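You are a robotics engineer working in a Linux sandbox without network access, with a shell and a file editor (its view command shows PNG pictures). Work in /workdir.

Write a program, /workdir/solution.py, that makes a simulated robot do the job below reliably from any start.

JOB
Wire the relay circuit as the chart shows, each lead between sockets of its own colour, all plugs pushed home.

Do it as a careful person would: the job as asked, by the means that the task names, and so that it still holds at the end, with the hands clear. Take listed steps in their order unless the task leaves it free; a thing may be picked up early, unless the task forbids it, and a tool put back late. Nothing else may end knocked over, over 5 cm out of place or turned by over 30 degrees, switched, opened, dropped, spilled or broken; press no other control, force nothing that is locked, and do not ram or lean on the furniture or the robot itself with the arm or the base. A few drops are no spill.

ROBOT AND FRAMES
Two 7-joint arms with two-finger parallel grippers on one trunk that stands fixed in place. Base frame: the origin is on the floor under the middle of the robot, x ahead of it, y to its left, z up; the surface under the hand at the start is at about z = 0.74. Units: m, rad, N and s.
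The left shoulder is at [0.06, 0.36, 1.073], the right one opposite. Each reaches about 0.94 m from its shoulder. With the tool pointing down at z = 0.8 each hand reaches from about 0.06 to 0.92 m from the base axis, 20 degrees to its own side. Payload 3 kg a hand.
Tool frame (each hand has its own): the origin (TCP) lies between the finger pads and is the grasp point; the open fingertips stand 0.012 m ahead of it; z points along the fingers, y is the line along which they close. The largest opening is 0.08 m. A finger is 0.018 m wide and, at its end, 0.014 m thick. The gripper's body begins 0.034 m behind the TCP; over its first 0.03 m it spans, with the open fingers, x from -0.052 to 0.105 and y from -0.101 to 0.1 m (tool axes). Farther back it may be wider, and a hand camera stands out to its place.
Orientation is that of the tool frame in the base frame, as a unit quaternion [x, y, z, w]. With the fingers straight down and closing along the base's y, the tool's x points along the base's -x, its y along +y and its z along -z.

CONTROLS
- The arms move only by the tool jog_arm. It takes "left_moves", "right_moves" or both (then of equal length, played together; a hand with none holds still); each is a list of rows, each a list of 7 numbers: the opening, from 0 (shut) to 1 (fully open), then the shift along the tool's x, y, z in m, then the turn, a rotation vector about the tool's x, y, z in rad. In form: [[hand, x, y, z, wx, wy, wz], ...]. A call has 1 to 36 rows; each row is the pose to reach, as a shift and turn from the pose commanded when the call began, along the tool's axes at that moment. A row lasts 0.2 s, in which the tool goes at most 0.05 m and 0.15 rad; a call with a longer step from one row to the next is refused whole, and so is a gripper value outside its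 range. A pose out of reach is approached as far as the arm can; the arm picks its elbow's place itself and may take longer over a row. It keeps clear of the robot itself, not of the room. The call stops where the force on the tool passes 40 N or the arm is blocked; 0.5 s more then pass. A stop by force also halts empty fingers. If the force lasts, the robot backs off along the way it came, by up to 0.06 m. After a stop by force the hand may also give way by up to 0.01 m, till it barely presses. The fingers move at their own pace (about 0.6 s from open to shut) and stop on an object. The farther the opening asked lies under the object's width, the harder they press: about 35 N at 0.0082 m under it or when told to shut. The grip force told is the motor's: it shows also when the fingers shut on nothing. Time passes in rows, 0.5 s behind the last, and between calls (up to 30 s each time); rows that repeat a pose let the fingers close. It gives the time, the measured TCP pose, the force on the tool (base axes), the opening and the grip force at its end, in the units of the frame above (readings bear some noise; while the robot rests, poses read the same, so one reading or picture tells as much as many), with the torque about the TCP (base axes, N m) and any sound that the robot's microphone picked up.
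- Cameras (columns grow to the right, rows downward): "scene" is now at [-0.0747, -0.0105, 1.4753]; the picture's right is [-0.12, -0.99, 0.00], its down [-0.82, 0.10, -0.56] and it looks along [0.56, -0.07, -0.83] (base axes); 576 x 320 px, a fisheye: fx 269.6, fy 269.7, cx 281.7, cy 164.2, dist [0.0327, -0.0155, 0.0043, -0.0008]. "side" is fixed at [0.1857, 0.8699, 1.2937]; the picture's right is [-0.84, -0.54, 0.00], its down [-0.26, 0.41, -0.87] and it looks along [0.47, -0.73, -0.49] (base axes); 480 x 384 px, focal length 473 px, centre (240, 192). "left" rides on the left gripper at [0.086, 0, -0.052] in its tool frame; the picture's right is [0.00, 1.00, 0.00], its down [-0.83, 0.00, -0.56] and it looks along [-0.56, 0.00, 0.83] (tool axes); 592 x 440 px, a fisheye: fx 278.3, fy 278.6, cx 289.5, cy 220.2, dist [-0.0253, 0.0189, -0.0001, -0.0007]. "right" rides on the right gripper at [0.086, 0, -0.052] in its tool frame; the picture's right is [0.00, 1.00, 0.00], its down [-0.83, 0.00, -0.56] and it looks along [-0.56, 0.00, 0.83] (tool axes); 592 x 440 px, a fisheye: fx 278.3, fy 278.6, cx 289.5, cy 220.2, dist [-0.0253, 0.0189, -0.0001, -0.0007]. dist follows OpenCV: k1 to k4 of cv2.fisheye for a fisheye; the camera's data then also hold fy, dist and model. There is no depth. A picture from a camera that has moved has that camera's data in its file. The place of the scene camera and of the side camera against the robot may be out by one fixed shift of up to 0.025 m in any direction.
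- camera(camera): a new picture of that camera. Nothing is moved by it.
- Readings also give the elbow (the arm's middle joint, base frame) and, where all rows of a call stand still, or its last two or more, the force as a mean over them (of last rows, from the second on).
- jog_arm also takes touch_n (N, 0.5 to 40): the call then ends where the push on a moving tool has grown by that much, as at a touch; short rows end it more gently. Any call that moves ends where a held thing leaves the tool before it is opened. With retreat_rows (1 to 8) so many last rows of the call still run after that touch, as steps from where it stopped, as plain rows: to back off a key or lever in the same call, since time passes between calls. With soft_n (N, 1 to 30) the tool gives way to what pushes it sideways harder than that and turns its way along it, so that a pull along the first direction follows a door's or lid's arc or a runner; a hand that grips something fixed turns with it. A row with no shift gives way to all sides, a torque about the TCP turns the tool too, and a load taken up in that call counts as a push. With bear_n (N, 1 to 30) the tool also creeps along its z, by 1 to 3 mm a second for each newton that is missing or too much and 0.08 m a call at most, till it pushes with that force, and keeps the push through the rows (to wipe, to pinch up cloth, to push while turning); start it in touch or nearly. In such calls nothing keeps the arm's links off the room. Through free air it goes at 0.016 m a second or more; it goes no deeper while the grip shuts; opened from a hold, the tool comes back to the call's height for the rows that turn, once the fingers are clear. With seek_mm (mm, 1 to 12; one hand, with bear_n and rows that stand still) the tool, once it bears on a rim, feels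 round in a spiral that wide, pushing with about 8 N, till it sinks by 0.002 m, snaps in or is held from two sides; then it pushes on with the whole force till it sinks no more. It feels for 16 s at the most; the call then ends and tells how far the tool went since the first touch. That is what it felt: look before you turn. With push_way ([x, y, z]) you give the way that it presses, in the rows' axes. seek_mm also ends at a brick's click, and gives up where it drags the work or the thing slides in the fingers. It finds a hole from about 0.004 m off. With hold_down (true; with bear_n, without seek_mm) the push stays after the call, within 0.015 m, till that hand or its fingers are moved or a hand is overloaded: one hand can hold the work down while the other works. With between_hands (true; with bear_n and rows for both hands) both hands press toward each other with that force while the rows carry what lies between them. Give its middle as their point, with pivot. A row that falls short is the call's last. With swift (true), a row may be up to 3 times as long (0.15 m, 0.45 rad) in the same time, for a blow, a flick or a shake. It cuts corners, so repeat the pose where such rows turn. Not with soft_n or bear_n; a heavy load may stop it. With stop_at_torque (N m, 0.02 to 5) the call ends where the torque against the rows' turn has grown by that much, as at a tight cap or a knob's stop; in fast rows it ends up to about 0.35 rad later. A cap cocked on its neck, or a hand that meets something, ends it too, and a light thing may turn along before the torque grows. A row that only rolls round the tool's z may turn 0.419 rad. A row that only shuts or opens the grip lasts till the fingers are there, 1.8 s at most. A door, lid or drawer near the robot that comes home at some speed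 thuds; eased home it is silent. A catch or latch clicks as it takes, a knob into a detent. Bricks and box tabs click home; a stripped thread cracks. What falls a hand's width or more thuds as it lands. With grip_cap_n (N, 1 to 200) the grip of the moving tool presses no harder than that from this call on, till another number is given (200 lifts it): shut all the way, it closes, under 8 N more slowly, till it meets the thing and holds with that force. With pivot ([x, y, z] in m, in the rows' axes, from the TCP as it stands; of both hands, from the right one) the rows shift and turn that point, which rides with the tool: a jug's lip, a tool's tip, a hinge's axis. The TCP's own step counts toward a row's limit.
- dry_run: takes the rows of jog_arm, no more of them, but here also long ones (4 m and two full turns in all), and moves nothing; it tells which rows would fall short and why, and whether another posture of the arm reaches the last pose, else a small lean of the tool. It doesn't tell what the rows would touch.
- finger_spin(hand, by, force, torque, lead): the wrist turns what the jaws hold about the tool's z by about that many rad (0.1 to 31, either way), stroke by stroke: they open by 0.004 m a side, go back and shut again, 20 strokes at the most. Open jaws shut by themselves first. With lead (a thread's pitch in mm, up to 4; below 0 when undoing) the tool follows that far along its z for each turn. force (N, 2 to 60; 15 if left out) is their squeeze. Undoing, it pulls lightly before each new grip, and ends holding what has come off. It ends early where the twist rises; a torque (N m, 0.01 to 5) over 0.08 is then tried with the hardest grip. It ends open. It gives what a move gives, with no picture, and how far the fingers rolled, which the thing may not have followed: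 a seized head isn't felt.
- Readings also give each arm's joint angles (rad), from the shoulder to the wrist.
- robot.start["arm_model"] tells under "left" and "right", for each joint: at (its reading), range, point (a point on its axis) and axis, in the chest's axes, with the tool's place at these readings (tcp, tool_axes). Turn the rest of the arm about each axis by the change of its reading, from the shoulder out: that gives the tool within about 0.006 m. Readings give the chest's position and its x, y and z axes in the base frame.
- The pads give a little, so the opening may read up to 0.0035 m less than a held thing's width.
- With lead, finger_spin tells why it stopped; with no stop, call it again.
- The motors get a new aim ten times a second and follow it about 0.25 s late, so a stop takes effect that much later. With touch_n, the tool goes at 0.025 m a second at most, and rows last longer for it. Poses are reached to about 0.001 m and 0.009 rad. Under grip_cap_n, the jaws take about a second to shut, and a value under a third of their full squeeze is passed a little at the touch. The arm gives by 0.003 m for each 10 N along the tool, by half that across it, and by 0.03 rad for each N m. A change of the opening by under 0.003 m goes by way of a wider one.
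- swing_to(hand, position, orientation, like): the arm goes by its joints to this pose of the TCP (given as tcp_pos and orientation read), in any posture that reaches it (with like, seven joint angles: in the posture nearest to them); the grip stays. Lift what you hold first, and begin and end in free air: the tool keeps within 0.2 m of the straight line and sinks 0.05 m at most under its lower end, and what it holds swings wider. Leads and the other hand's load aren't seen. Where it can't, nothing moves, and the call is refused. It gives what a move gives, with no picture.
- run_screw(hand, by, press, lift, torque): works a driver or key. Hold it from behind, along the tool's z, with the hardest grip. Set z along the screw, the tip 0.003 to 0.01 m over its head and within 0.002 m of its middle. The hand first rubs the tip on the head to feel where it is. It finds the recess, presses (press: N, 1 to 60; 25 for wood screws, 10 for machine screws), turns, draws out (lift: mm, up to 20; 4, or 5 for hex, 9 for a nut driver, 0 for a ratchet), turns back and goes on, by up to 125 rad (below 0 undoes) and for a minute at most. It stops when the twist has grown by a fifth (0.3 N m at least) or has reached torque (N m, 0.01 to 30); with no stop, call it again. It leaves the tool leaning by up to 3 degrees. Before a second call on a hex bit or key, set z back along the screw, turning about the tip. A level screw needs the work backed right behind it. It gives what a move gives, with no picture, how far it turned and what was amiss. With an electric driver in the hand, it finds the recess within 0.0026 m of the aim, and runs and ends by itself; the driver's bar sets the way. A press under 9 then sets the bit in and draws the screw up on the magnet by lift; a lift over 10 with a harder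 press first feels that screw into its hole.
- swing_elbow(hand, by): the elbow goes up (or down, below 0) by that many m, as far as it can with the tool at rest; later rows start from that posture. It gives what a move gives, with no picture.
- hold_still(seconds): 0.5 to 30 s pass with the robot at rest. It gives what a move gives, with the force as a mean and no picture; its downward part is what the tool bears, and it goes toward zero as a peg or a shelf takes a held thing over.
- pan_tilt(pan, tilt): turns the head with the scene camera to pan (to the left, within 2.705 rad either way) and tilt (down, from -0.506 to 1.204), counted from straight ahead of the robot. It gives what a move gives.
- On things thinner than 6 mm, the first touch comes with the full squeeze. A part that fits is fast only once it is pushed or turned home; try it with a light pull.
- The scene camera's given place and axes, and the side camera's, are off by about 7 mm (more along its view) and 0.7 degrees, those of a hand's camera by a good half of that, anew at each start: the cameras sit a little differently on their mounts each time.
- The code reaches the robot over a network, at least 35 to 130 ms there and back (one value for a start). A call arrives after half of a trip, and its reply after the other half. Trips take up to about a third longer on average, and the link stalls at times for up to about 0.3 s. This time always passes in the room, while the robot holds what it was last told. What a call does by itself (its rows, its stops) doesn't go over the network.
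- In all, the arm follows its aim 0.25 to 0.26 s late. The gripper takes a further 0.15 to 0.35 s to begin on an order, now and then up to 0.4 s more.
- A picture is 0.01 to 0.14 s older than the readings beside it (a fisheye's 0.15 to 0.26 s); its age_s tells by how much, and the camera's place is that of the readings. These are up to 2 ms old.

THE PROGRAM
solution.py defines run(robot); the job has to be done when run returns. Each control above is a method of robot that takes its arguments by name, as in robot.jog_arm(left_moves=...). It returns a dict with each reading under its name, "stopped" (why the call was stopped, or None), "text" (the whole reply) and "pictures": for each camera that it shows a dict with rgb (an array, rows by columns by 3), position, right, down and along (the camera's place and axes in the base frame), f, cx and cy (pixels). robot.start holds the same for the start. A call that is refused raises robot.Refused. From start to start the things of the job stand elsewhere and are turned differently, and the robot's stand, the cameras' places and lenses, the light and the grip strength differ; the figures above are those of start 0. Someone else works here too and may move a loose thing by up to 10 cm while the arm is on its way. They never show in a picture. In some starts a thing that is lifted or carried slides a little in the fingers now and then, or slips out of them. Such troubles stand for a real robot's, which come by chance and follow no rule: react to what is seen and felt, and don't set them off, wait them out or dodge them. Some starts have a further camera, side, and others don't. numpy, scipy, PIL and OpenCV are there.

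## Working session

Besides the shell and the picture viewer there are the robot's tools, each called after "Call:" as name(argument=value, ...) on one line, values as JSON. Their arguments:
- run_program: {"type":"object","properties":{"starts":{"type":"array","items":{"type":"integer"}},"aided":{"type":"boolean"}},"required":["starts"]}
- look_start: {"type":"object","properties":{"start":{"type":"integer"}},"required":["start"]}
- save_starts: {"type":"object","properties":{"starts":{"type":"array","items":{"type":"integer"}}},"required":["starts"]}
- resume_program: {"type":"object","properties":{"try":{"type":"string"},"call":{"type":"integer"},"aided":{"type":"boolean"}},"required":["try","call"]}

Start 0 reads:
time: 0.0
left_tcp_pos: [0.4648, 0.2634, 1.0581]
left_orientation: [0.0, 1.0, 0.0, 0.0]
left_wrist_force: [0.3, 0.3, -0.2]
left_torque: [0.02, 0.03, 0.01]
left_opening: 0.0801
left_grasp_force: 0.1
left_joint angles: [0.093, -0.387, 0.134, 2.508, 0.059, 1.019, 0.187]
left_elbow: [0.0132, 0.3509, 1.3934]
right_tcp_pos: [0.5657, -0.0987, 1.0578]
right_orientation: [0.0, 1.0, 0.0, 0.0]
right_wrist_force: [-0.6, 0.1, 0.6]
right_torque: [0.03, 0.0, 0.01]
right_opening: 0.0801
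right_grasp_force: 0.1
right_joint angles: [0.396, 0.075, 0.082, 2.009, -0.007, 1.056, 0.482]
right_elbow: [0.1584, -0.3132, 1.3806]
chest position: [-0.0001, -0.0001, 1.073]
chest axes: [[1.0, 0.0004, 0.0], [-0.0004, 1.0, 0.0], [0.0, 0.0, 1.0]]
head pan, tilt: [-0.117, 0.972]
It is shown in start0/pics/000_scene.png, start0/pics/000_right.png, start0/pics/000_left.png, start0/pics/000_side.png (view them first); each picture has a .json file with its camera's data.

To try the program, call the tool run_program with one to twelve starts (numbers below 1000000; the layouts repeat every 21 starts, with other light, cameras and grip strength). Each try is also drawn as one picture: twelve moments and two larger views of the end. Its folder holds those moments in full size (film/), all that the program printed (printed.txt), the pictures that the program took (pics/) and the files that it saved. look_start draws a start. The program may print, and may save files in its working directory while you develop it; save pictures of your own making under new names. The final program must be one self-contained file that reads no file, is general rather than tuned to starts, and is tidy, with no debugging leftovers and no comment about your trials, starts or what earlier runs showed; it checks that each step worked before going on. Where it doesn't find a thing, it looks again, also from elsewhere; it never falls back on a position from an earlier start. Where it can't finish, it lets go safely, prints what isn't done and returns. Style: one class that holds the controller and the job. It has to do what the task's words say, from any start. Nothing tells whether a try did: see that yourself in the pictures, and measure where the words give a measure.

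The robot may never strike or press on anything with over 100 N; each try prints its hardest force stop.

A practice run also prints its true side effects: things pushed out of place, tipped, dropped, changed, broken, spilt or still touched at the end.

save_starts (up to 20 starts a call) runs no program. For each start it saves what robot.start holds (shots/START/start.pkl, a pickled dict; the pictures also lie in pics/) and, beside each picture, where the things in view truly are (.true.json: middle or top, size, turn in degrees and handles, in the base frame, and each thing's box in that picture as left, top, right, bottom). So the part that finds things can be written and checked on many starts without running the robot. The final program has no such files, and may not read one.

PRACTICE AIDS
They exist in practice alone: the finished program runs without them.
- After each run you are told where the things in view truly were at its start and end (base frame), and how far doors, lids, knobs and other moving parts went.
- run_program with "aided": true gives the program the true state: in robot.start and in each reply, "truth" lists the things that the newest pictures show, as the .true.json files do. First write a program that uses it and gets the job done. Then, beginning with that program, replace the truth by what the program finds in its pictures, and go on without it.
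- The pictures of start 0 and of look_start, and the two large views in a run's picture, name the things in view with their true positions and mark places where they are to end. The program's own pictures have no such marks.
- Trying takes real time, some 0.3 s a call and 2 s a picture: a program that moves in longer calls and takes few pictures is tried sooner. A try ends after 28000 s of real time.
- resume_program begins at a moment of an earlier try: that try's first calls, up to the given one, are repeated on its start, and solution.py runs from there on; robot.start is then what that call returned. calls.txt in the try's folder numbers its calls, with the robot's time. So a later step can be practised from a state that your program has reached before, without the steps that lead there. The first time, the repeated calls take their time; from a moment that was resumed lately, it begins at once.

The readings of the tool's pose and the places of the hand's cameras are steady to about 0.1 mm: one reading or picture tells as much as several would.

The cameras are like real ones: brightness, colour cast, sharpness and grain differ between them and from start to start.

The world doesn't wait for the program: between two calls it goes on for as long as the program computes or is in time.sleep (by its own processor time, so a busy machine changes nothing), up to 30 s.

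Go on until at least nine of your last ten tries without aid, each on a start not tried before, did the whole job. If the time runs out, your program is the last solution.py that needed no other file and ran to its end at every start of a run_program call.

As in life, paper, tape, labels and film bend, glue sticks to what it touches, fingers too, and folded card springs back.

```bash
cd /workdir; ls -laR . | head -60; nproc; python3 -c "import numpy, scipy, cv2, sys; print(sys.version, numpy.__version__, scipy.__version__, cv2.__version__)"; pip list 2>/dev/null
```

```text
.:
total 16
drwxr-xr-x  4 agent agent 4096 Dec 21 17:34 .
drwxr-xr-x 22 root  root  4096 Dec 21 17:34 ..
drwxr-xr-x  2 agent agent 4096 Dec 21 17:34 pics
drwxr-xr-x  3 agent agent 4096 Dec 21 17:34 start0

./pics:
total 8
drwxr-xr-x 2 agent agent 4096 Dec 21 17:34 .
drwxr-xr-x 4 agent agent 4096 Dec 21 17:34 ..

./start0:
total 12
drwxr-xr-x 3 agent agent 4096 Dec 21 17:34 .
drwxr-xr-x 4 agent agent 4096 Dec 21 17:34 ..
drwxr-xr-x 2 agent agent 4096 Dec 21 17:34 pics

./start0/pics:
total 1192
drwxr-xr-x 2 agent agent   4096 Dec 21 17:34 .
drwxr-xr-x 3 agent agent   4096 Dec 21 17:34 ..
-rw-r--r-- 1 agent agent    273 Jan  1  1970 000_left.json
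-rw-r--r-- 1 agent agent 331605 Jan  1  1970 000_left.png
-rw-r--r-- 1 agent agent    273 Jan  1  1970 000_right.json
-rw-r--r-- 1 agent agent 337169 Jan  1  1970 000_right.png
-rw-r--r-- 1 agent agent    277 Jan  1  1970 000_scene.json
-rw-r--r-- 1 agent agent 246024 Jan  1  1970 000_scene.png
-rw-r--r-- 1 agent agent    197 Jan  1  1970 000_side.json
-rw-r--r-- 1 agent agent 271666 Jan  1  1970 000_side.png
2
3.13.15 (main, Aug  5 2026, 12:25:43) [GCC 15.3.0] 2.3.5 1.16.1 4.12.0
```

View /workdir/start0/pics/000_scene.png

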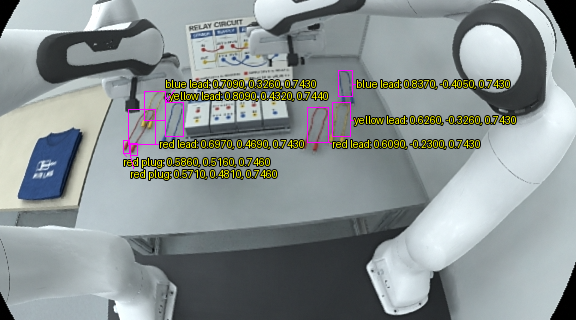

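View /workdir/start0/pics/000_right.png

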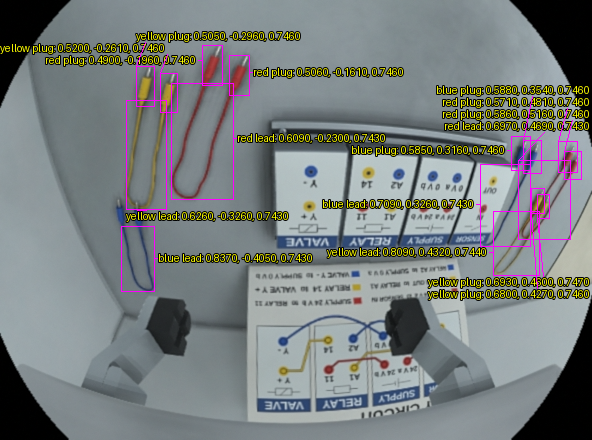

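View /workdir/start0/pics/000_left.png

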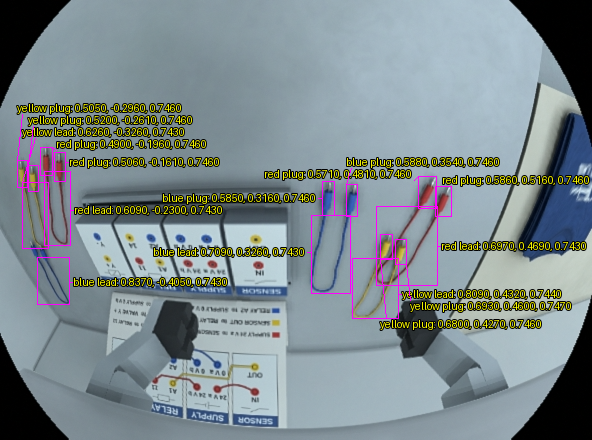

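View /workdir/start0/pics/000_side.png

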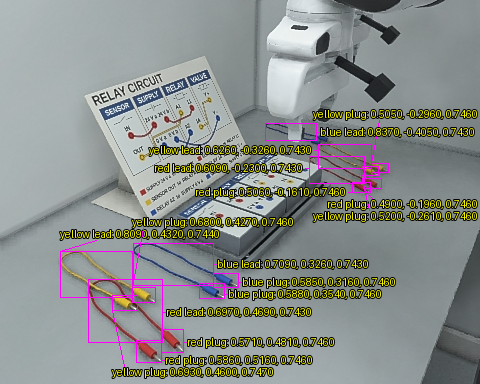

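Call:
save_starts(starts=[0,1,2,3,4,5,6,7,8,9,10,11,12,13,14,15,16,17,18,19])

```text
shots/0: start.pkl, pics/000_scene.true.json, pics/000_right.true.json, pics/000_left.true.json, pics/000_side.true.json
shots/1: start.pkl, pics/000_scene.true.json, pics/000_right.true.json, pics/000_left.true.json, pics/000_side.true.json
shots/2: start.pkl, pics/000_scene.true.json, pics/000_right.true.json, pics/000_left.true.json, pics/000_side.true.json
shots/3: start.pkl, pics/000_scene.true.json, pics/000_right.true.json, pics/000_left.true.json, pics/000_side.true.json
shots/4: start.pkl, pics/000_scene.true.json, pics/000_right.true.json, pics/000_left.true.json, pics/000_side.true.json
shots/5: start.pkl, pics/000_scene.true.json, pics/000_right.true.json, pics/000_left.true.json, pics/000_side.true.json
shots/6: start.pkl, pics/000_scene.true.json, pics/000_right.true.json, pics/000_left.true.json, pics/000_side.true.json
shots/7: start.pkl, pics/000_scene.true.json, pics/000_right.true.json, pics/000_left.true.json, pics/000_side.true.json
shots/8: start.pkl, pics/000_scene.true.json, pics/000_right.true.json, pics/000_left.true.json, pics/000_side.true.json
shots/9: start.pkl, pics/000_scene.true.json, pics/000_right.true.json, pics/000_left.true.json, pics/000_side.true.json
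shots/10: start.pkl, pics/000_scene.true.json, pics/000_right.true.json, pics/000_left.true.json, pics/000_side.true.json
shots/11: start.pkl, pics/000_scene.true.json, pics/000_right.true.json, pics/000_left.true.json, pics/000_side.true.json
shots/12: start.pkl, pics/000_scene.true.json, pics/000_right.true.json, pics/000_left.true.json, pics/000_side.true.json
shots/13: start.pkl, pics/000_scene.true.json, pics/000_right.true.json, pics/000_left.true.json, pics/000_side.true.json
shots/14: start.pkl, pics/000_scene.true.json, pics/000_right.true.json, pics/000_left.true.json, pics/000_side.true.json
shots/15: start.pkl, pics/000_scene.true.json, pics/000_right.true.json, pics/000_left.true.json, pics/000_side.true.json
shots/16: start.pkl, pics/000_scene.true.json, pics/000_right.true.json, pics/000_left.true.json, pics/000_side.true.json
shots/17: start.pkl, pics/000_scene.true.json, pics/000_right.true.json, pics/000_left.true.json, pics/000_side.true.json
shots/18: start.pkl, pics/000_scene.true.json, pics/000_right.true.json, pics/000_left.true.json, pics/000_side.true.json
shots/19: start.pkl, pics/000_scene.true.json, pics/000_right.true.json, pics/000_left.true.json, pics/000_side.true.json
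```

```bash
cd /workdir; cat start0/pics/*.json; ls -R shots | head -40
```

```text
{"position": [0.3788, 0.2635, 1.1101], "right": [-0.0027, 1.0, -0.001], "down": [0.8259, 0.0029, 0.5638], "along": [0.5638, 0.0008, -0.8259], "f": 278.3, "cx": 289.5, "cy": 220.2, "fy": 278.6, "dist": [-0.0253, 0.0189, -0.0001, -0.0007], "model": "fisheye", "age_s": 0.174}{"position": [0.4793, -0.0984, 1.1098], "right": [-0.0029, 1.0, -0.0008], "down": [0.8258, 0.0028, 0.564], "along": [0.564, 0.0009, -0.8258], "f": 278.3, "cx": 289.5, "cy": 220.2, "fy": 278.6, "dist": [-0.0253, 0.0189, -0.0001, -0.0007], "model": "fisheye", "age_s": 0.176}{"position": [-0.0747, -0.0105, 1.4753], "right": [-0.1168, -0.9932, 0.0], "down": [-0.8208, 0.0965, -0.563], "along": [0.5591, -0.0658, -0.8265], "f": 269.6, "cx": 281.7, "cy": 164.2, "fy": 269.7, "dist": [0.0327, -0.0155, 0.0043, -0.0008], "model": "fisheye", "age_s": 0.172}{"position": [0.1857, 0.8699, 1.2937], "right": [-0.8402, -0.5423, 0.0], "down": [-0.264, 0.409, -0.8735], "along": [0.4737, -0.7339, -0.4868], "f": 473.4, "cx": 240.0, "cy": 192.0, "age_s": 0.113}shots:
0
1
10
11
12
13
14
15
16
17
18
19
2
3
4
5
6
7
8
9

shots/0:
pics
start.pkl

shots/0/pics:
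000_left.json
000_left.png
000_left.true.json
000_right.json
000_right.png
000_right.true.json
000_scene.json
000_scene.png
000_scene.true.json
000_side.json
000_side.png
000_side.true.json
```

Call:
save_starts(starts=[20,21,22,23])

```text
shots/20: start.pkl, pics/000_scene.true.json, pics/000_right.true.json, pics/000_left.true.json, pics/000_side.true.json
shots/21: start.pkl, pics/000_scene.true.json, pics/000_right.true.json, pics/000_left.true.json, pics/000_side.true.json
shots/22: start.pkl, pics/000_scene.true.json, pics/000_right.true.json, pics/000_left.true.json, pics/000_side.true.json
shots/23: start.pkl, pics/000_scene.true.json, pics/000_right.true.json, pics/000_left.true.json, pics/000_side.true.json
```

```bash
cd /workdir; cat shots/0/pics/000_right.true.json; echo; cat shots/0/pics/000_scene.true.json; python3 -c "
import pickle
d=pickle.load(open('shots/0/start.pkl','rb'))
for k,v in d.items():
    if k=='pictures':
        for c,p in v.items(): print(c,{a:(b if a!='rgb' else b.shape) for a,b in p.items()})
    else: print(k,repr(v))
"
```

```text
{"time_s": 0.0, "things": [{"name": "red lead", "centre": [0.697, 0.469, 0.743], "corners": [[0.596, 0.474, 0.746], [0.768, 0.43, 0.742], [0.779, 0.461, 0.742], [0.612, 0.512, 0.746]], "top_z": 0.746, "box": [518, 160, 570, 239]}, {"name": "red plug", "centre": [0.586, 0.516, 0.746], "size": [0.013, 0.013, 0.056], "yaw": 81.0, "tilt": 90, "foot_top_z": [0.74, 0.753], "box": [564, 151, 581, 179]}, {"name": "red plug", "centre": [0.571, 0.481, 0.746], "size": [0.013, 0.013, 0.056], "yaw": 75.0, "tilt": 90, "foot_top_z": [0.74, 0.753], "box": [558, 141, 577, 172]}, {"name": "yellow lead", "centre": [0.809, 0.432, 0.744], "corners": [[0.706, 0.425, 0.746], [0.883, 0.401, 0.742], [0.891, 0.433, 0.742], [0.719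, 0.459, 0.747]], "top_z": 0.747, "box": [493, 211, 539, 275]}, {"name": "yellow plug", "centre": [0.693, 0.46, 0.747], "size": [0.013, 0.013, 0.056], "yaw": 89.0, "tilt": 89, "foot_top_z": [0.739, 0.754], "box": [537, 194, 549, 218]}, {"name": "yellow plug", "centre": [0.68, 0.427, 0.746], "size": [0.013, 0.013, 0.056], "yaw": 85.0, "tilt": 90, "foot_top_z": [0.74, 0.753], "box": [531, 188, 544, 213]}, {"name": "blue lead", "centre": [0.709, 0.326, 0.743], "corners": [[0.611, 0.314, 0.746], [0.789, 0.307, 0.742], [0.792, 0.337, 0.742], [0.614, 0.352, 0.746]], "top_z": 0.746, "box": [480, 164, 530, 246]}, {"name": "blue plug", "centre": [0.588, 0.354, 0.746], "size": [0.013, 0.013, 0.056], "yaw": 86.0, "tilt": 90, "foot_top_z": [0.74, 0.753], "box": [523, 140, 541, 173]}, {"name": "blue plug", "centre": [0.585, 0.316, 0.746], "size": [0.013, 0.013, 0.056], "yaw": 86.0, "tilt": 90, "foot_top_z": [0.74, 0.753], "box": [511, 136, 530, 170]}, {"name": "red lead", "centre": [0.609, -0.23, 0.743], "corners": [[0.514, -0.207, 0.746], [0.676, -0.278, 0.742], [0.689, -0.249, 0.742], [0.53, -0.172, 0.746]], "top_z": 0.746, "box": [171, 83, 233, 199]}, {"name": "red plug", "centre": [0.506, -0.161, 0.746], "size": [0.013, 0.013, 0.056], "yaw": 65.0, "tilt": 90, "foot_top_z": [0.74, 0.753], "box": [229, 55, 249, 95]}, {"name": "red plug", "centre": [0.49, -0.196, 0.746], "size": [0.013, 0.013, 0.056], "yaw": 65.0, "tilt": 90, "foot_top_z": [0.74, 0.753], "box": [202, 45, 222, 85]}, {"name": "yellow lead", "centre": [0.626, -0.326, 0.743], "corners": [[0.529, -0.306, 0.746], [0.694, -0.373, 0.742], [0.705, -0.343, 0.742], [0.544, -0.271, 0.746]], "top_z": 0.746, "box": [126, 100, 166, 209]}, {"name": "yellow plug", "centre": [0.52, -0.261, 0.746], "size": [0.013, 0.013, 0.056], "yaw":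 67.0, "tilt": 90, "foot_top_z": [0.74, 0.753], "box": [160, 73, 177, 112]}, {"name": "yellow plug", "centre": [0.505, -0.296, 0.746], "size": [0.013, 0.013, 0.056], "yaw": 67.0, "tilt": 90, "foot_top_z": [0.74, 0.753], "box": [136, 66, 154, 106]}, {"name": "blue lead", "centre": [0.837, -0.405, 0.743], "corners": [[0.739, -0.404, 0.746], [0.915, -0.434, 0.742], [0.921, -0.404, 0.742], [0.746, -0.367, 0.746]], "top_z": 0.746, "box": [121, 226, 154, 291]}]}
{"time_s": 0.0, "things": [{"name": "red lead", "centre": [0.697, 0.469, 0.743], "corners": [[0.596, 0.474, 0.746], [0.768, 0.43, 0.742], [0.779, 0.461, 0.742], [0.612, 0.512, 0.746]], "top_z": 0.746, "box": [128, 109, 155, 144]}, {"name": "red plug", "centre": [0.586, 0.516, 0.746], "size": [0.013, 0.013, 0.056], "yaw": 81.0, "tilt": 90, "foot_top_z": [0.74, 0.753], "box": [123, 140, 129, 153]}, {"name": "red plug", "centre": [0.571, 0.481, 0.746], "size": [0.013, 0.013, 0.056], "yaw": 75.0, "tilt": 90, "foot_top_z": [0.74, 0.753], "box": [130, 143, 137, 155]}, {"name": "yellow lead", "centre": [0.809, 0.432, 0.744], "corners": [[0.706, 0.425, 0.746], [0.883, 0.401, 0.742], [0.891, 0.433, 0.742], [0.719, 0.459, 0.747]], "top_z": 0.747, "box": [144, 91, 165, 120]}, {"name": "yellow plug", "centre": [0.693, 0.46, 0.747], "size": [0.013, 0.013, 0.056], "yaw": 89.0, "tilt": 89, "foot_top_z": [0.739, 0.754]}, {"name": "yellow plug", "centre": [0.68, 0.427, 0.746], "size": [0.013, 0.013, 0.056], "yaw": 85.0, "tilt": 90, "foot_top_z": [0.74, 0.753]}, {"name": "blue lead", "centre": [0.709, 0.326, 0.743], "corners": [[0.611, 0.314, 0.746], [0.789, 0.307, 0.742], [0.792, 0.337, 0.742], [0.614, 0.352, 0.746]], "top_z": 0.746, "box": [165, 102, 183, 136]}, {"name": "blue plug", "centre": [0.588, 0.354, 0.746], "size": [0.013, 0.013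, 0.056], "yaw": 86.0, "tilt": 90, "foot_top_z": [0.74, 0.753]}, {"name": "blue plug", "centre": [0.585, 0.316, 0.746], "size": [0.013, 0.013, 0.056], "yaw": 86.0, "tilt": 90, "foot_top_z": [0.74, 0.753]}, {"name": "red lead", "centre": [0.609, -0.23, 0.743], "corners": [[0.514, -0.207, 0.746], [0.676, -0.278, 0.742], [0.689, -0.249, 0.742], [0.53, -0.172, 0.746]], "top_z": 0.746, "box": [307, 107, 328, 142]}, {"name": "red plug", "centre": [0.506, -0.161, 0.746], "size": [0.013, 0.013, 0.056], "yaw": 65.0, "tilt": 90, "foot_top_z": [0.74, 0.753]}, {"name": "red plug", "centre": [0.49, -0.196, 0.746], "size": [0.013, 0.013, 0.056], "yaw": 65.0, "tilt": 90, "foot_top_z": [0.74, 0.753]}, {"name": "yellow lead", "centre": [0.626, -0.326, 0.743], "corners": [[0.529, -0.306, 0.746], [0.694, -0.373, 0.742], [0.705, -0.343, 0.742], [0.544, -0.271, 0.746]], "top_z": 0.746, "box": [332, 102, 350, 136]}, {"name": "yellow plug", "centre": [0.52, -0.261, 0.746], "size": [0.013, 0.013, 0.056], "yaw": 67.0, "tilt": 90, "foot_top_z": [0.74, 0.753]}, {"name": "yellow plug", "centre": [0.505, -0.296, 0.746], "size": [0.013, 0.013, 0.056], "yaw": 67.0, "tilt": 90, "foot_top_z": [0.74, 0.753]}, {"name": "blue lead", "centre": [0.837, -0.405, 0.743], "corners": [[0.739, -0.404, 0.746], [0.915, -0.434, 0.742], [0.921, -0.404, 0.742], [0.746, -0.367, 0.746]], "top_z": 0.746, "box": [338, 70, 352, 96]}]}stopped None
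text 'time: 0.0\nleft_tcp_pos: [0.4648, 0.2634, 1.0581]\nleft_orientation: [0.0, 1.0, 0.0, 0.0]\nleft_wrist_force: [0.3, 0.3, -0.2]\nleft_torque: [0.02, 0.03, 0.01]\nleft_opening: 0.0801\nleft_grasp_force: 0.1\nleft_joint angles: [0.093, -0.387, 0.134, 2.508, 0.059, 1.019, 0.187]\nleft_elbow: [0.0132, 0.3509, 1.3934]\nright_tcp_pos: [0.5657, -0.0987, 1.0578]\nright_orientation: [0.0, 1.0, 0.0, 0.0]\nright_wrist_force: [-0.6, 0.1, 0.6]\nright_torque: [0.03, 0.0, 0.01]\nright_opening: 0.0801\nright_grasp_force: 0.1\nright_joint angles: [0.396, 0.075, 0.082, 2.009, -0.007, 1.056, 0.482]\nright_elbow: [0.1584, -0.3132, 1.3806]\nchest position: [-0.0001, -0.0001, 1.073]\nchest axes: [[1.0, 0.0004, 0.0], [-0.0004, 1.0, 0.0], [0.0, 0.0, 1.0]]\nhead pan, tilt: [-0.117, 0.972]'
time 0.0
left_tcp_pos [0.4648, 0.2634, 1.0581]
left_orientation [0.0, 1.0, 0.0, 0.0]
left_wrist_force [0.3, 0.3, -0.2]
left_torque [0.02, 0.03, 0.01]
left_opening 0.0801
left_grasp_force 0.1
left_joint angles [0.093, -0.387, 0.134, 2.508, 0.059, 1.019, 0.187]
left_elbow [0.0132, 0.3509, 1.3934]
right_tcp_pos [0.5657, -0.0987, 1.0578]
right_orientation [0.0, 1.0, 0.0, 0.0]
right_wrist_force [-0.6, 0.1, 0.6]
right_torque [0.03, 0.0, 0.01]
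right_opening 0.0801
right_grasp_force 0.1
right_joint angles [0.396, 0.075, 0.082, 2.009, -0.007, 1.056, 0.482]
right_elbow [0.1584, -0.3132, 1.3806]
chest position [-0.0001, -0.0001, 1.073]
chest axes [[1.0, 0.0004, 0.0], [-0.0004, 1.0, 0.0], [0.0, 0.0, 1.0]]
head pan, tilt [-0.117, 0.972]
scene {'position': array([-0.0747, -0.0105,  1.4753]), 'right': array([-0.1168, -0.9932,  0.    ]), 'down': array([-0.8208,  0.0965, -0.563 ]), 'along': array([ 0.5591, -0.0658, -0.8265]), 'f': 269.6, 'cx': 281.7, 'cy': 164.2, 'fy': 269.7, 'dist': array([ 0.0327, -0.0155,  0.0043, -0.0008]), 'model': 'fisheye', 'age_s': 0.172, 'rgb': (320, 576, 3)}
right {'position': array([ 0.4793, -0.0984,  1.1098]), 'right': array([-2.9e-03,  1.0e+00, -8.0e-04]), 'down': array([0.8258, 0.0028, 0.564 ]), 'along': array([ 0.564 ,  0.0009, -0.8258]), 'f': 278.3, 'cx': 289.5, 'cy': 220.2, 'fy': 278.6, 'dist': array([-0.0253,  0.0189, -0.0001, -0.0007]), 'model': 'fisheye', 'age_s': 0.176, 'rgb': (440, 592, 3)}
left {'position': array([0.3788, 0.2635, 1.1101]), 'right': array([-0.0027,  1.    , -0.001 ]), 'down': array([0.8259, 0.0029, 0.5638]), 'along': array([ 5.638e-01,  8.000e-04, -8.259e-01]), 'f': 278.3, 'cx': 289.5, 'cy': 220.2, 'fy': 278.6, 'dist': array([-0.0253,  0.0189, -0.0001, -0.0007]), 'model': 'fisheye', 'age_s': 0.174, 'rgb': (440, 592, 3)}
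side {'position': array([0.1857, 0.8699, 1.2937]), 'right': array([-0.8402, -0.5423,  0.    ]), 'down': array([-0.264 ,  0.409 , -0.8735]), 'along': array([ 0.4737, -0.7339, -0.4868]), 'f': 473.4, 'cx': 240.0, 'cy': 192.0, 'age_s': 0.113, 'rgb': (384, 480, 3)}
arm_model {'left': {'at': [0.0925, -0.38746, 0.13491, 2.50786, 0.05969, 1.01875, 0.18658], 'range': [[-2.86234, 2.86234], [-1.72788, 1.72788], [-2.86234, 2.86234], [0.10472, 3.03687], [-2.86234, 2.86234], [-0.57596, 3.12414], [-3.64774, 2.07694]], 'point': [[0.06, 0.36, 0.0], [0.06, 0.36, 0.0], [-0.0589, 0.371, 0.2926], [0.0155, 0.353, 0.3235], [0.3783, 0.2796, 0.1922], [0.3783, 0.2796, 0.1922], [0.4648, 0.2633, 0.0852]], 'axis': [[0.0, 0.0, -1.0], [0.0924, 0.9957, 0.0], [0.3762, -0.0349, -0.9259], [0.2156, 0.9752, 0.0508], [-0.8368, 0.1576, 0.5244], [0.1851, 0.9827, 0.0], [0.0, 0.0, 1.0]], 'slides': [False, False, False, False, False, False, False], 'tcp': [0.4648, 0.2633, -0.0148], 'tool_axes': [[-1.0, -0.0004, 0.0], [-0.0004, 1.0, 0.0], [0.0, 0.0, -1.0]]}, 'right': {'at': [0.39619, 0.07575, 0.08221, 2.00957, -0.00716, 1.05627, 0.48136], 'range': [[-2.86234, 2.86234], [-1.72788, 1.72788], [-2.86234, 2.86234], [0.10472, 3.03687], [-2.86234, 2.86234], [-0.57596, 3.12414], [-3.64774, 2.07694]], 'point': [[0.06, -0.36, 0.0], [0.06, -0.36, 0.0], [0.0821, -0.3508, 0.3151], [0.1551, -0.3129, 0.3089], [0.4876, -0.1397, 0.1918], [0.4876, -0.1397, 0.1918], [0.5656, -0.0989, 0.0848]], 'axis': [[0.0, 0.0, 1.0], [-0.3859, 0.9225, 0.0], [0.0698, 0.0292, 0.9971], [-0.4602, 0.8878, 0.0062], [0.7715, 0.4034, -0.492], [-0.4633, 0.8862, 0.0], [0.0001, 0.0, -1.0]], 'slides': [False, False, False, False, False, False, False], 'tcp': [0.5656, -0.0989, -0.0152], 'tool_axes': [[-1.0, -0.0003, -0.0001], [-0.0003, 1.0, 0.0], [0.0001, 0.0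, -1.0]]}}
```

```bash
cd /workdir; mkdir -p v; cat > mont.py <<'E'
import sys, cv2, numpy as np
def mont(ims, cols, out, labels=None):
    h=max(i.shape[0] for i in ims); w=max(i.shape[1] for i in ims)
    rows=(len(ims)+cols-1)//cols
    M=np.zeros((rows*h,cols*w,3),np.uint8)
    for k,i in enumerate(ims):
        if i.ndim==2: i=cv2.cvtColor(i,cv2.COLOR_GRAY2BGR)
        r,c=divmod(k,cols); M[r*h:r*h+i.shape[0],c*w:c*w+i.shape[1]]=i
        if labels: cv2.putText(M,str(labels[k]),(c*w+3,r*h+16),cv2.FONT_HERSHEY_SIMPLEX,0.55,(0,255,0),2)
    cv2.imwrite(out,M)
E
python3 -c "
from mont import *
for n,rg in enumerate([range(0,12),range(12,24)]):
    mont([cv2.imread(f'shots/{s}/pics/000_side.png') for s in rg],4,f'v/side{n}.png',list(rg))
    mont([cv2.imread(f'shots/{s}/pics/000_scene.png') for s in rg],3,f'v/scene{n}.png',list(rg))
"
```

```text
(no output)
```

View /workdir/v/side0.png

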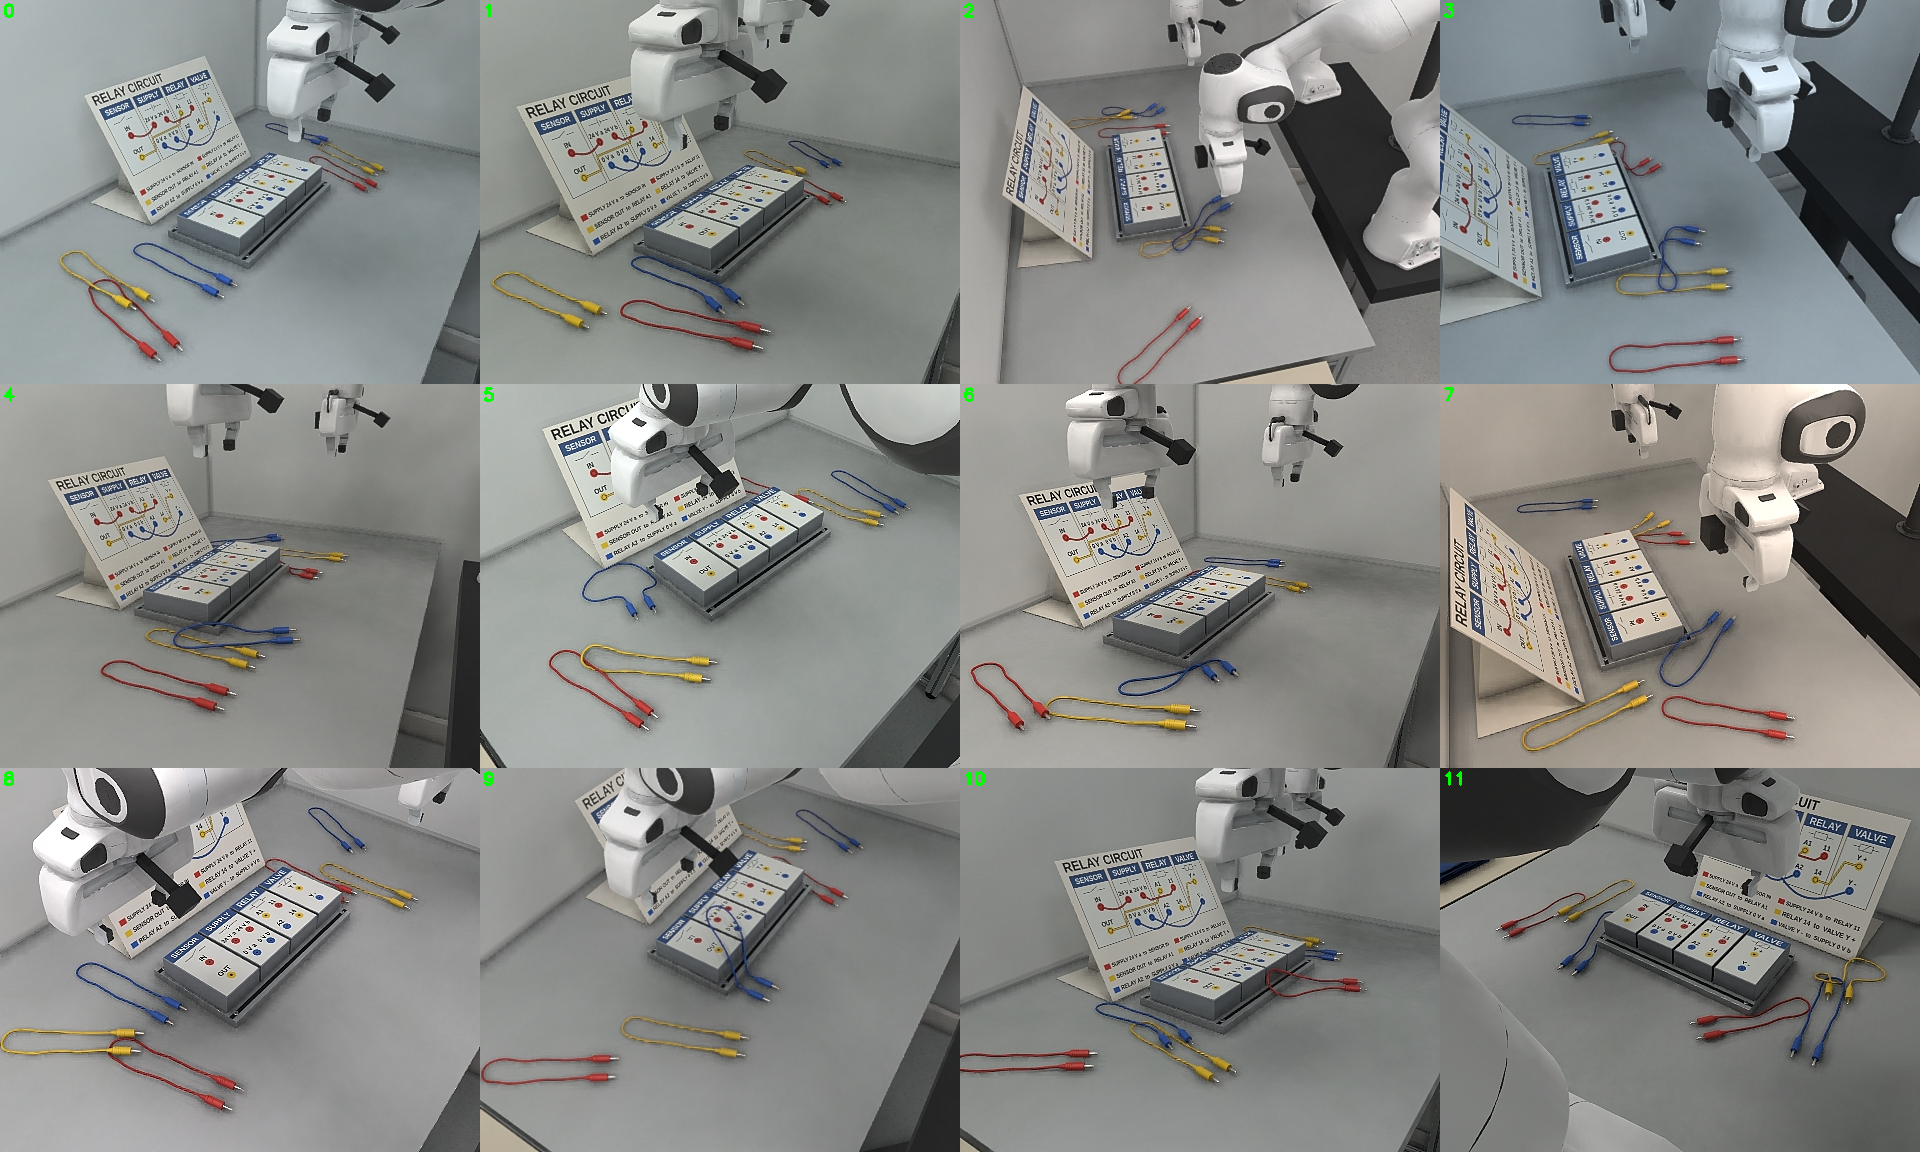

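View /workdir/v/scene0.png

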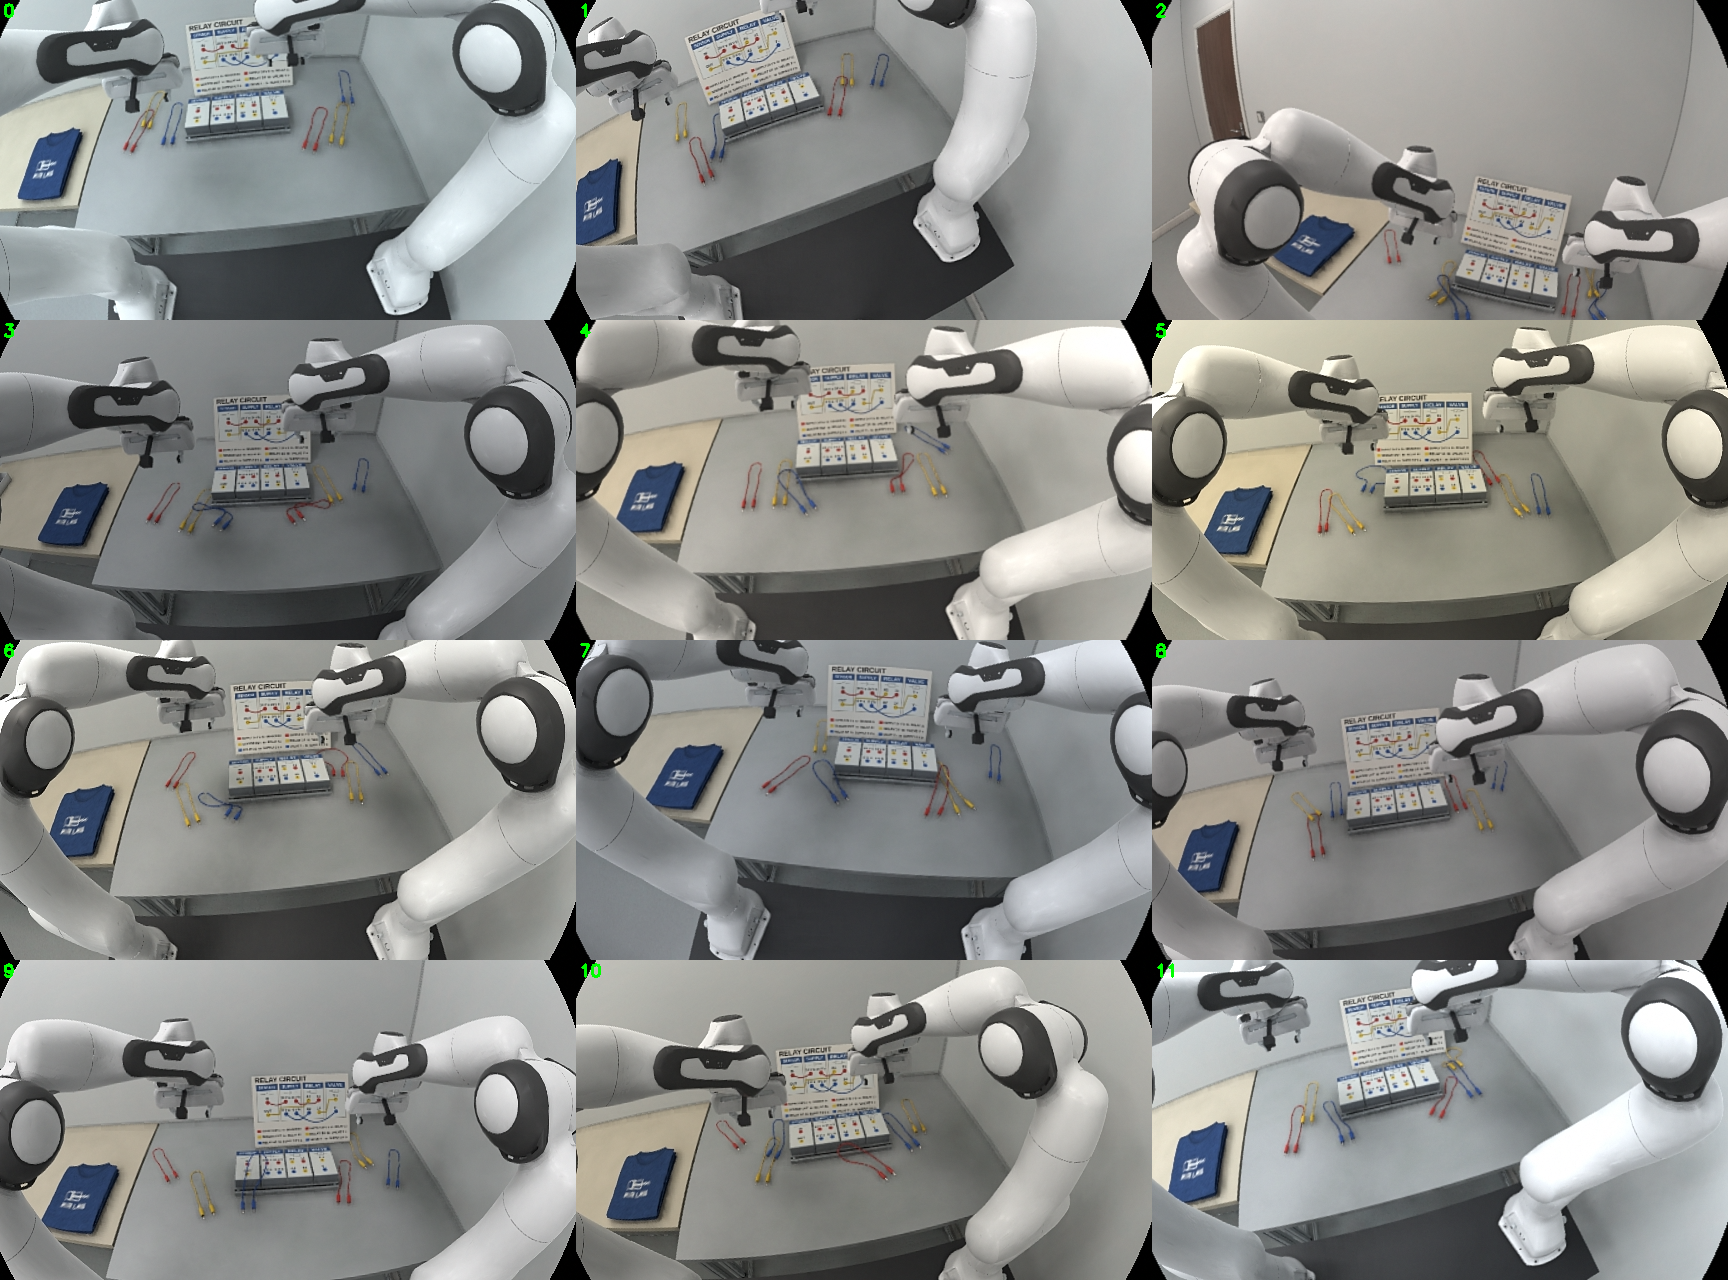

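View /workdir/v/side1.png

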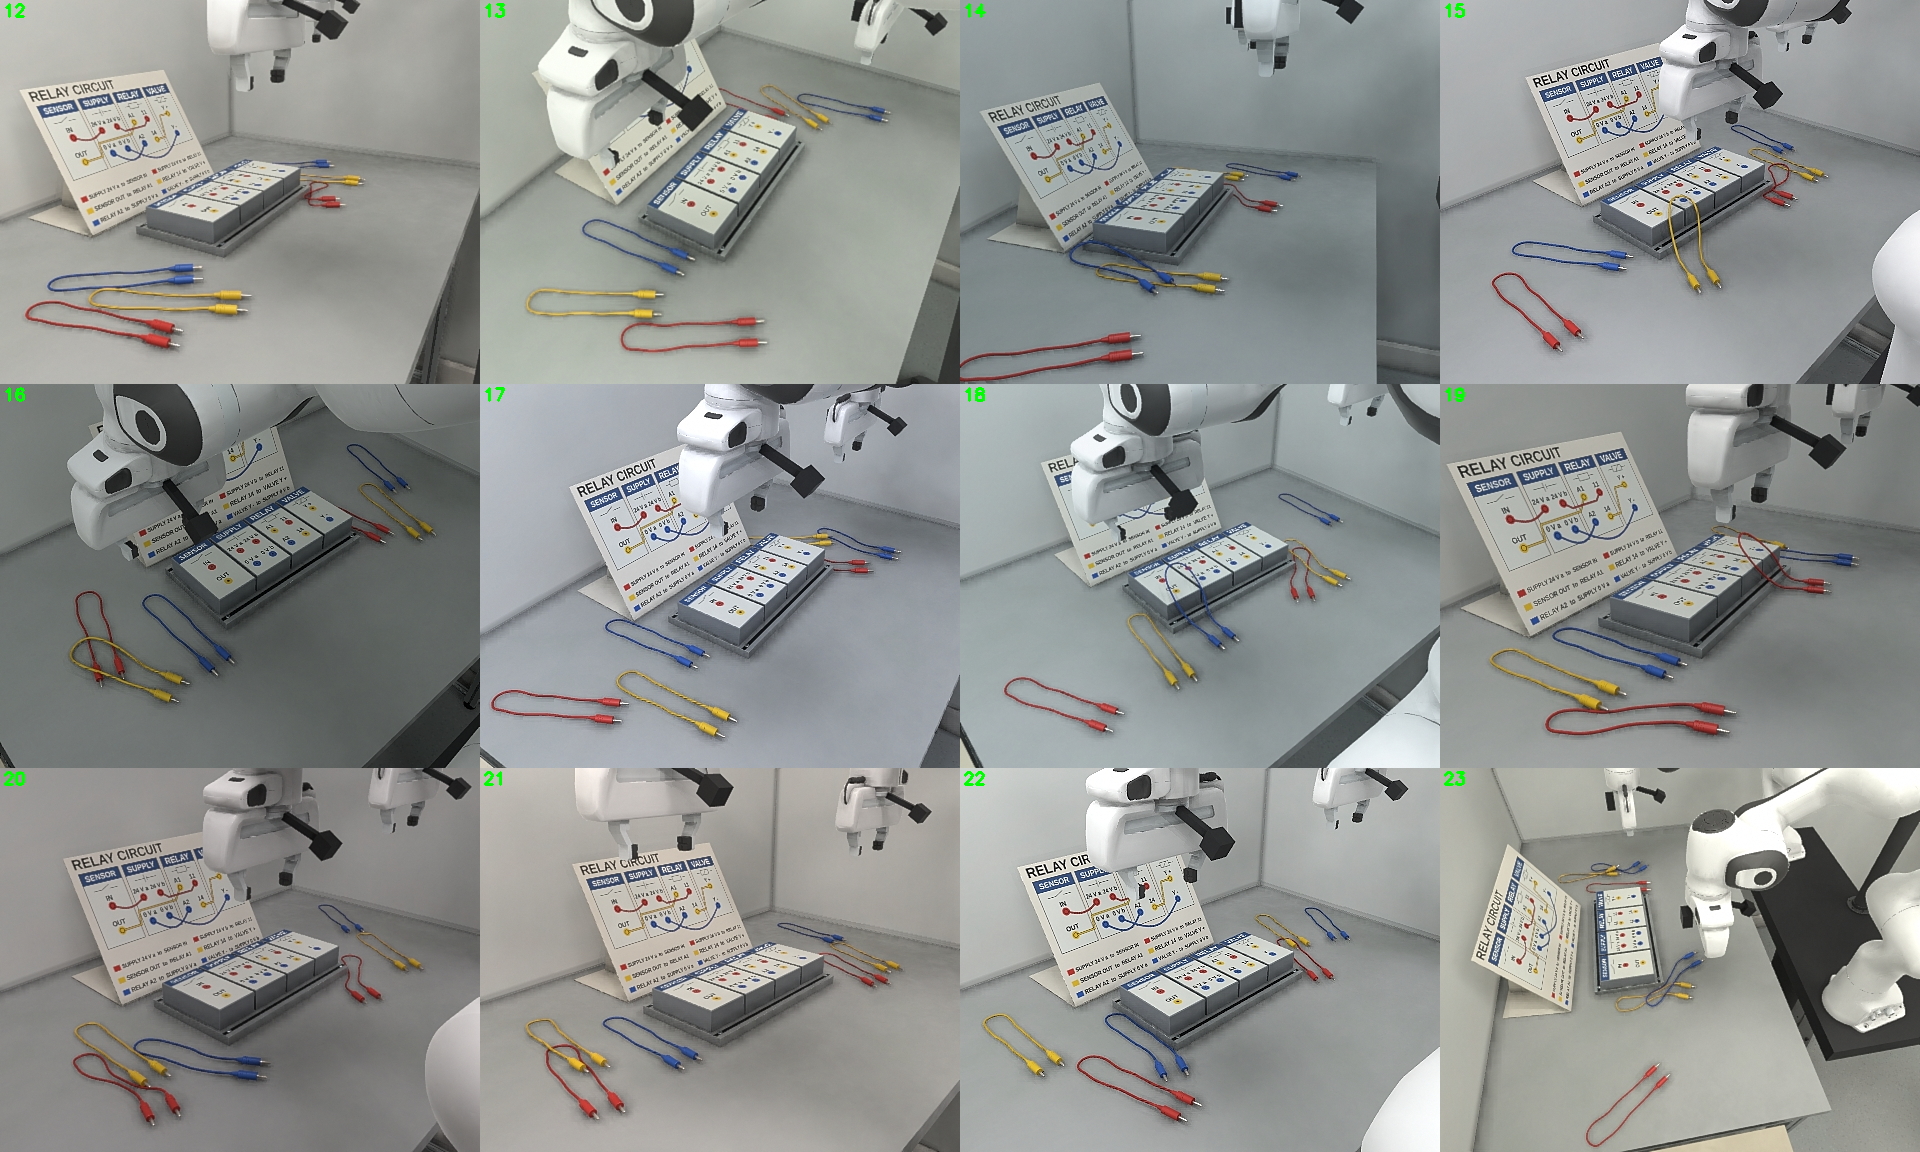

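```bash
cd /workdir; python3 -c "
from mont import *
ims=[]
for s,c,rot in [(0,'right',1),(0,'left',1)]:
    i=cv2.imread(f'shots/{s}/pics/000_{c}.png')
    ims.append(cv2.resize(cv2.rotate(i,cv2.ROTATE_180),None,fx=1.6,fy=1.6,interpolation=cv2.INTER_CUBIC))
i=cv2.imread('shots/1/pics/000_side.png')[40:320,10:390]; ims.append(cv2.resize(i,None,fx=2.45,fy=2.45,interpolation=cv2.INTER_CUBIC))
i=cv2.imread('shots/11/pics/000_side.png')[20:300,100:480]; ims.append(cv2.resize(i,None,fx=2.45,fy=2.45,interpolation=cv2.INTER_CUBIC))
mont(ims,2,'v/a.png')
"
```

```text
(no output)
```

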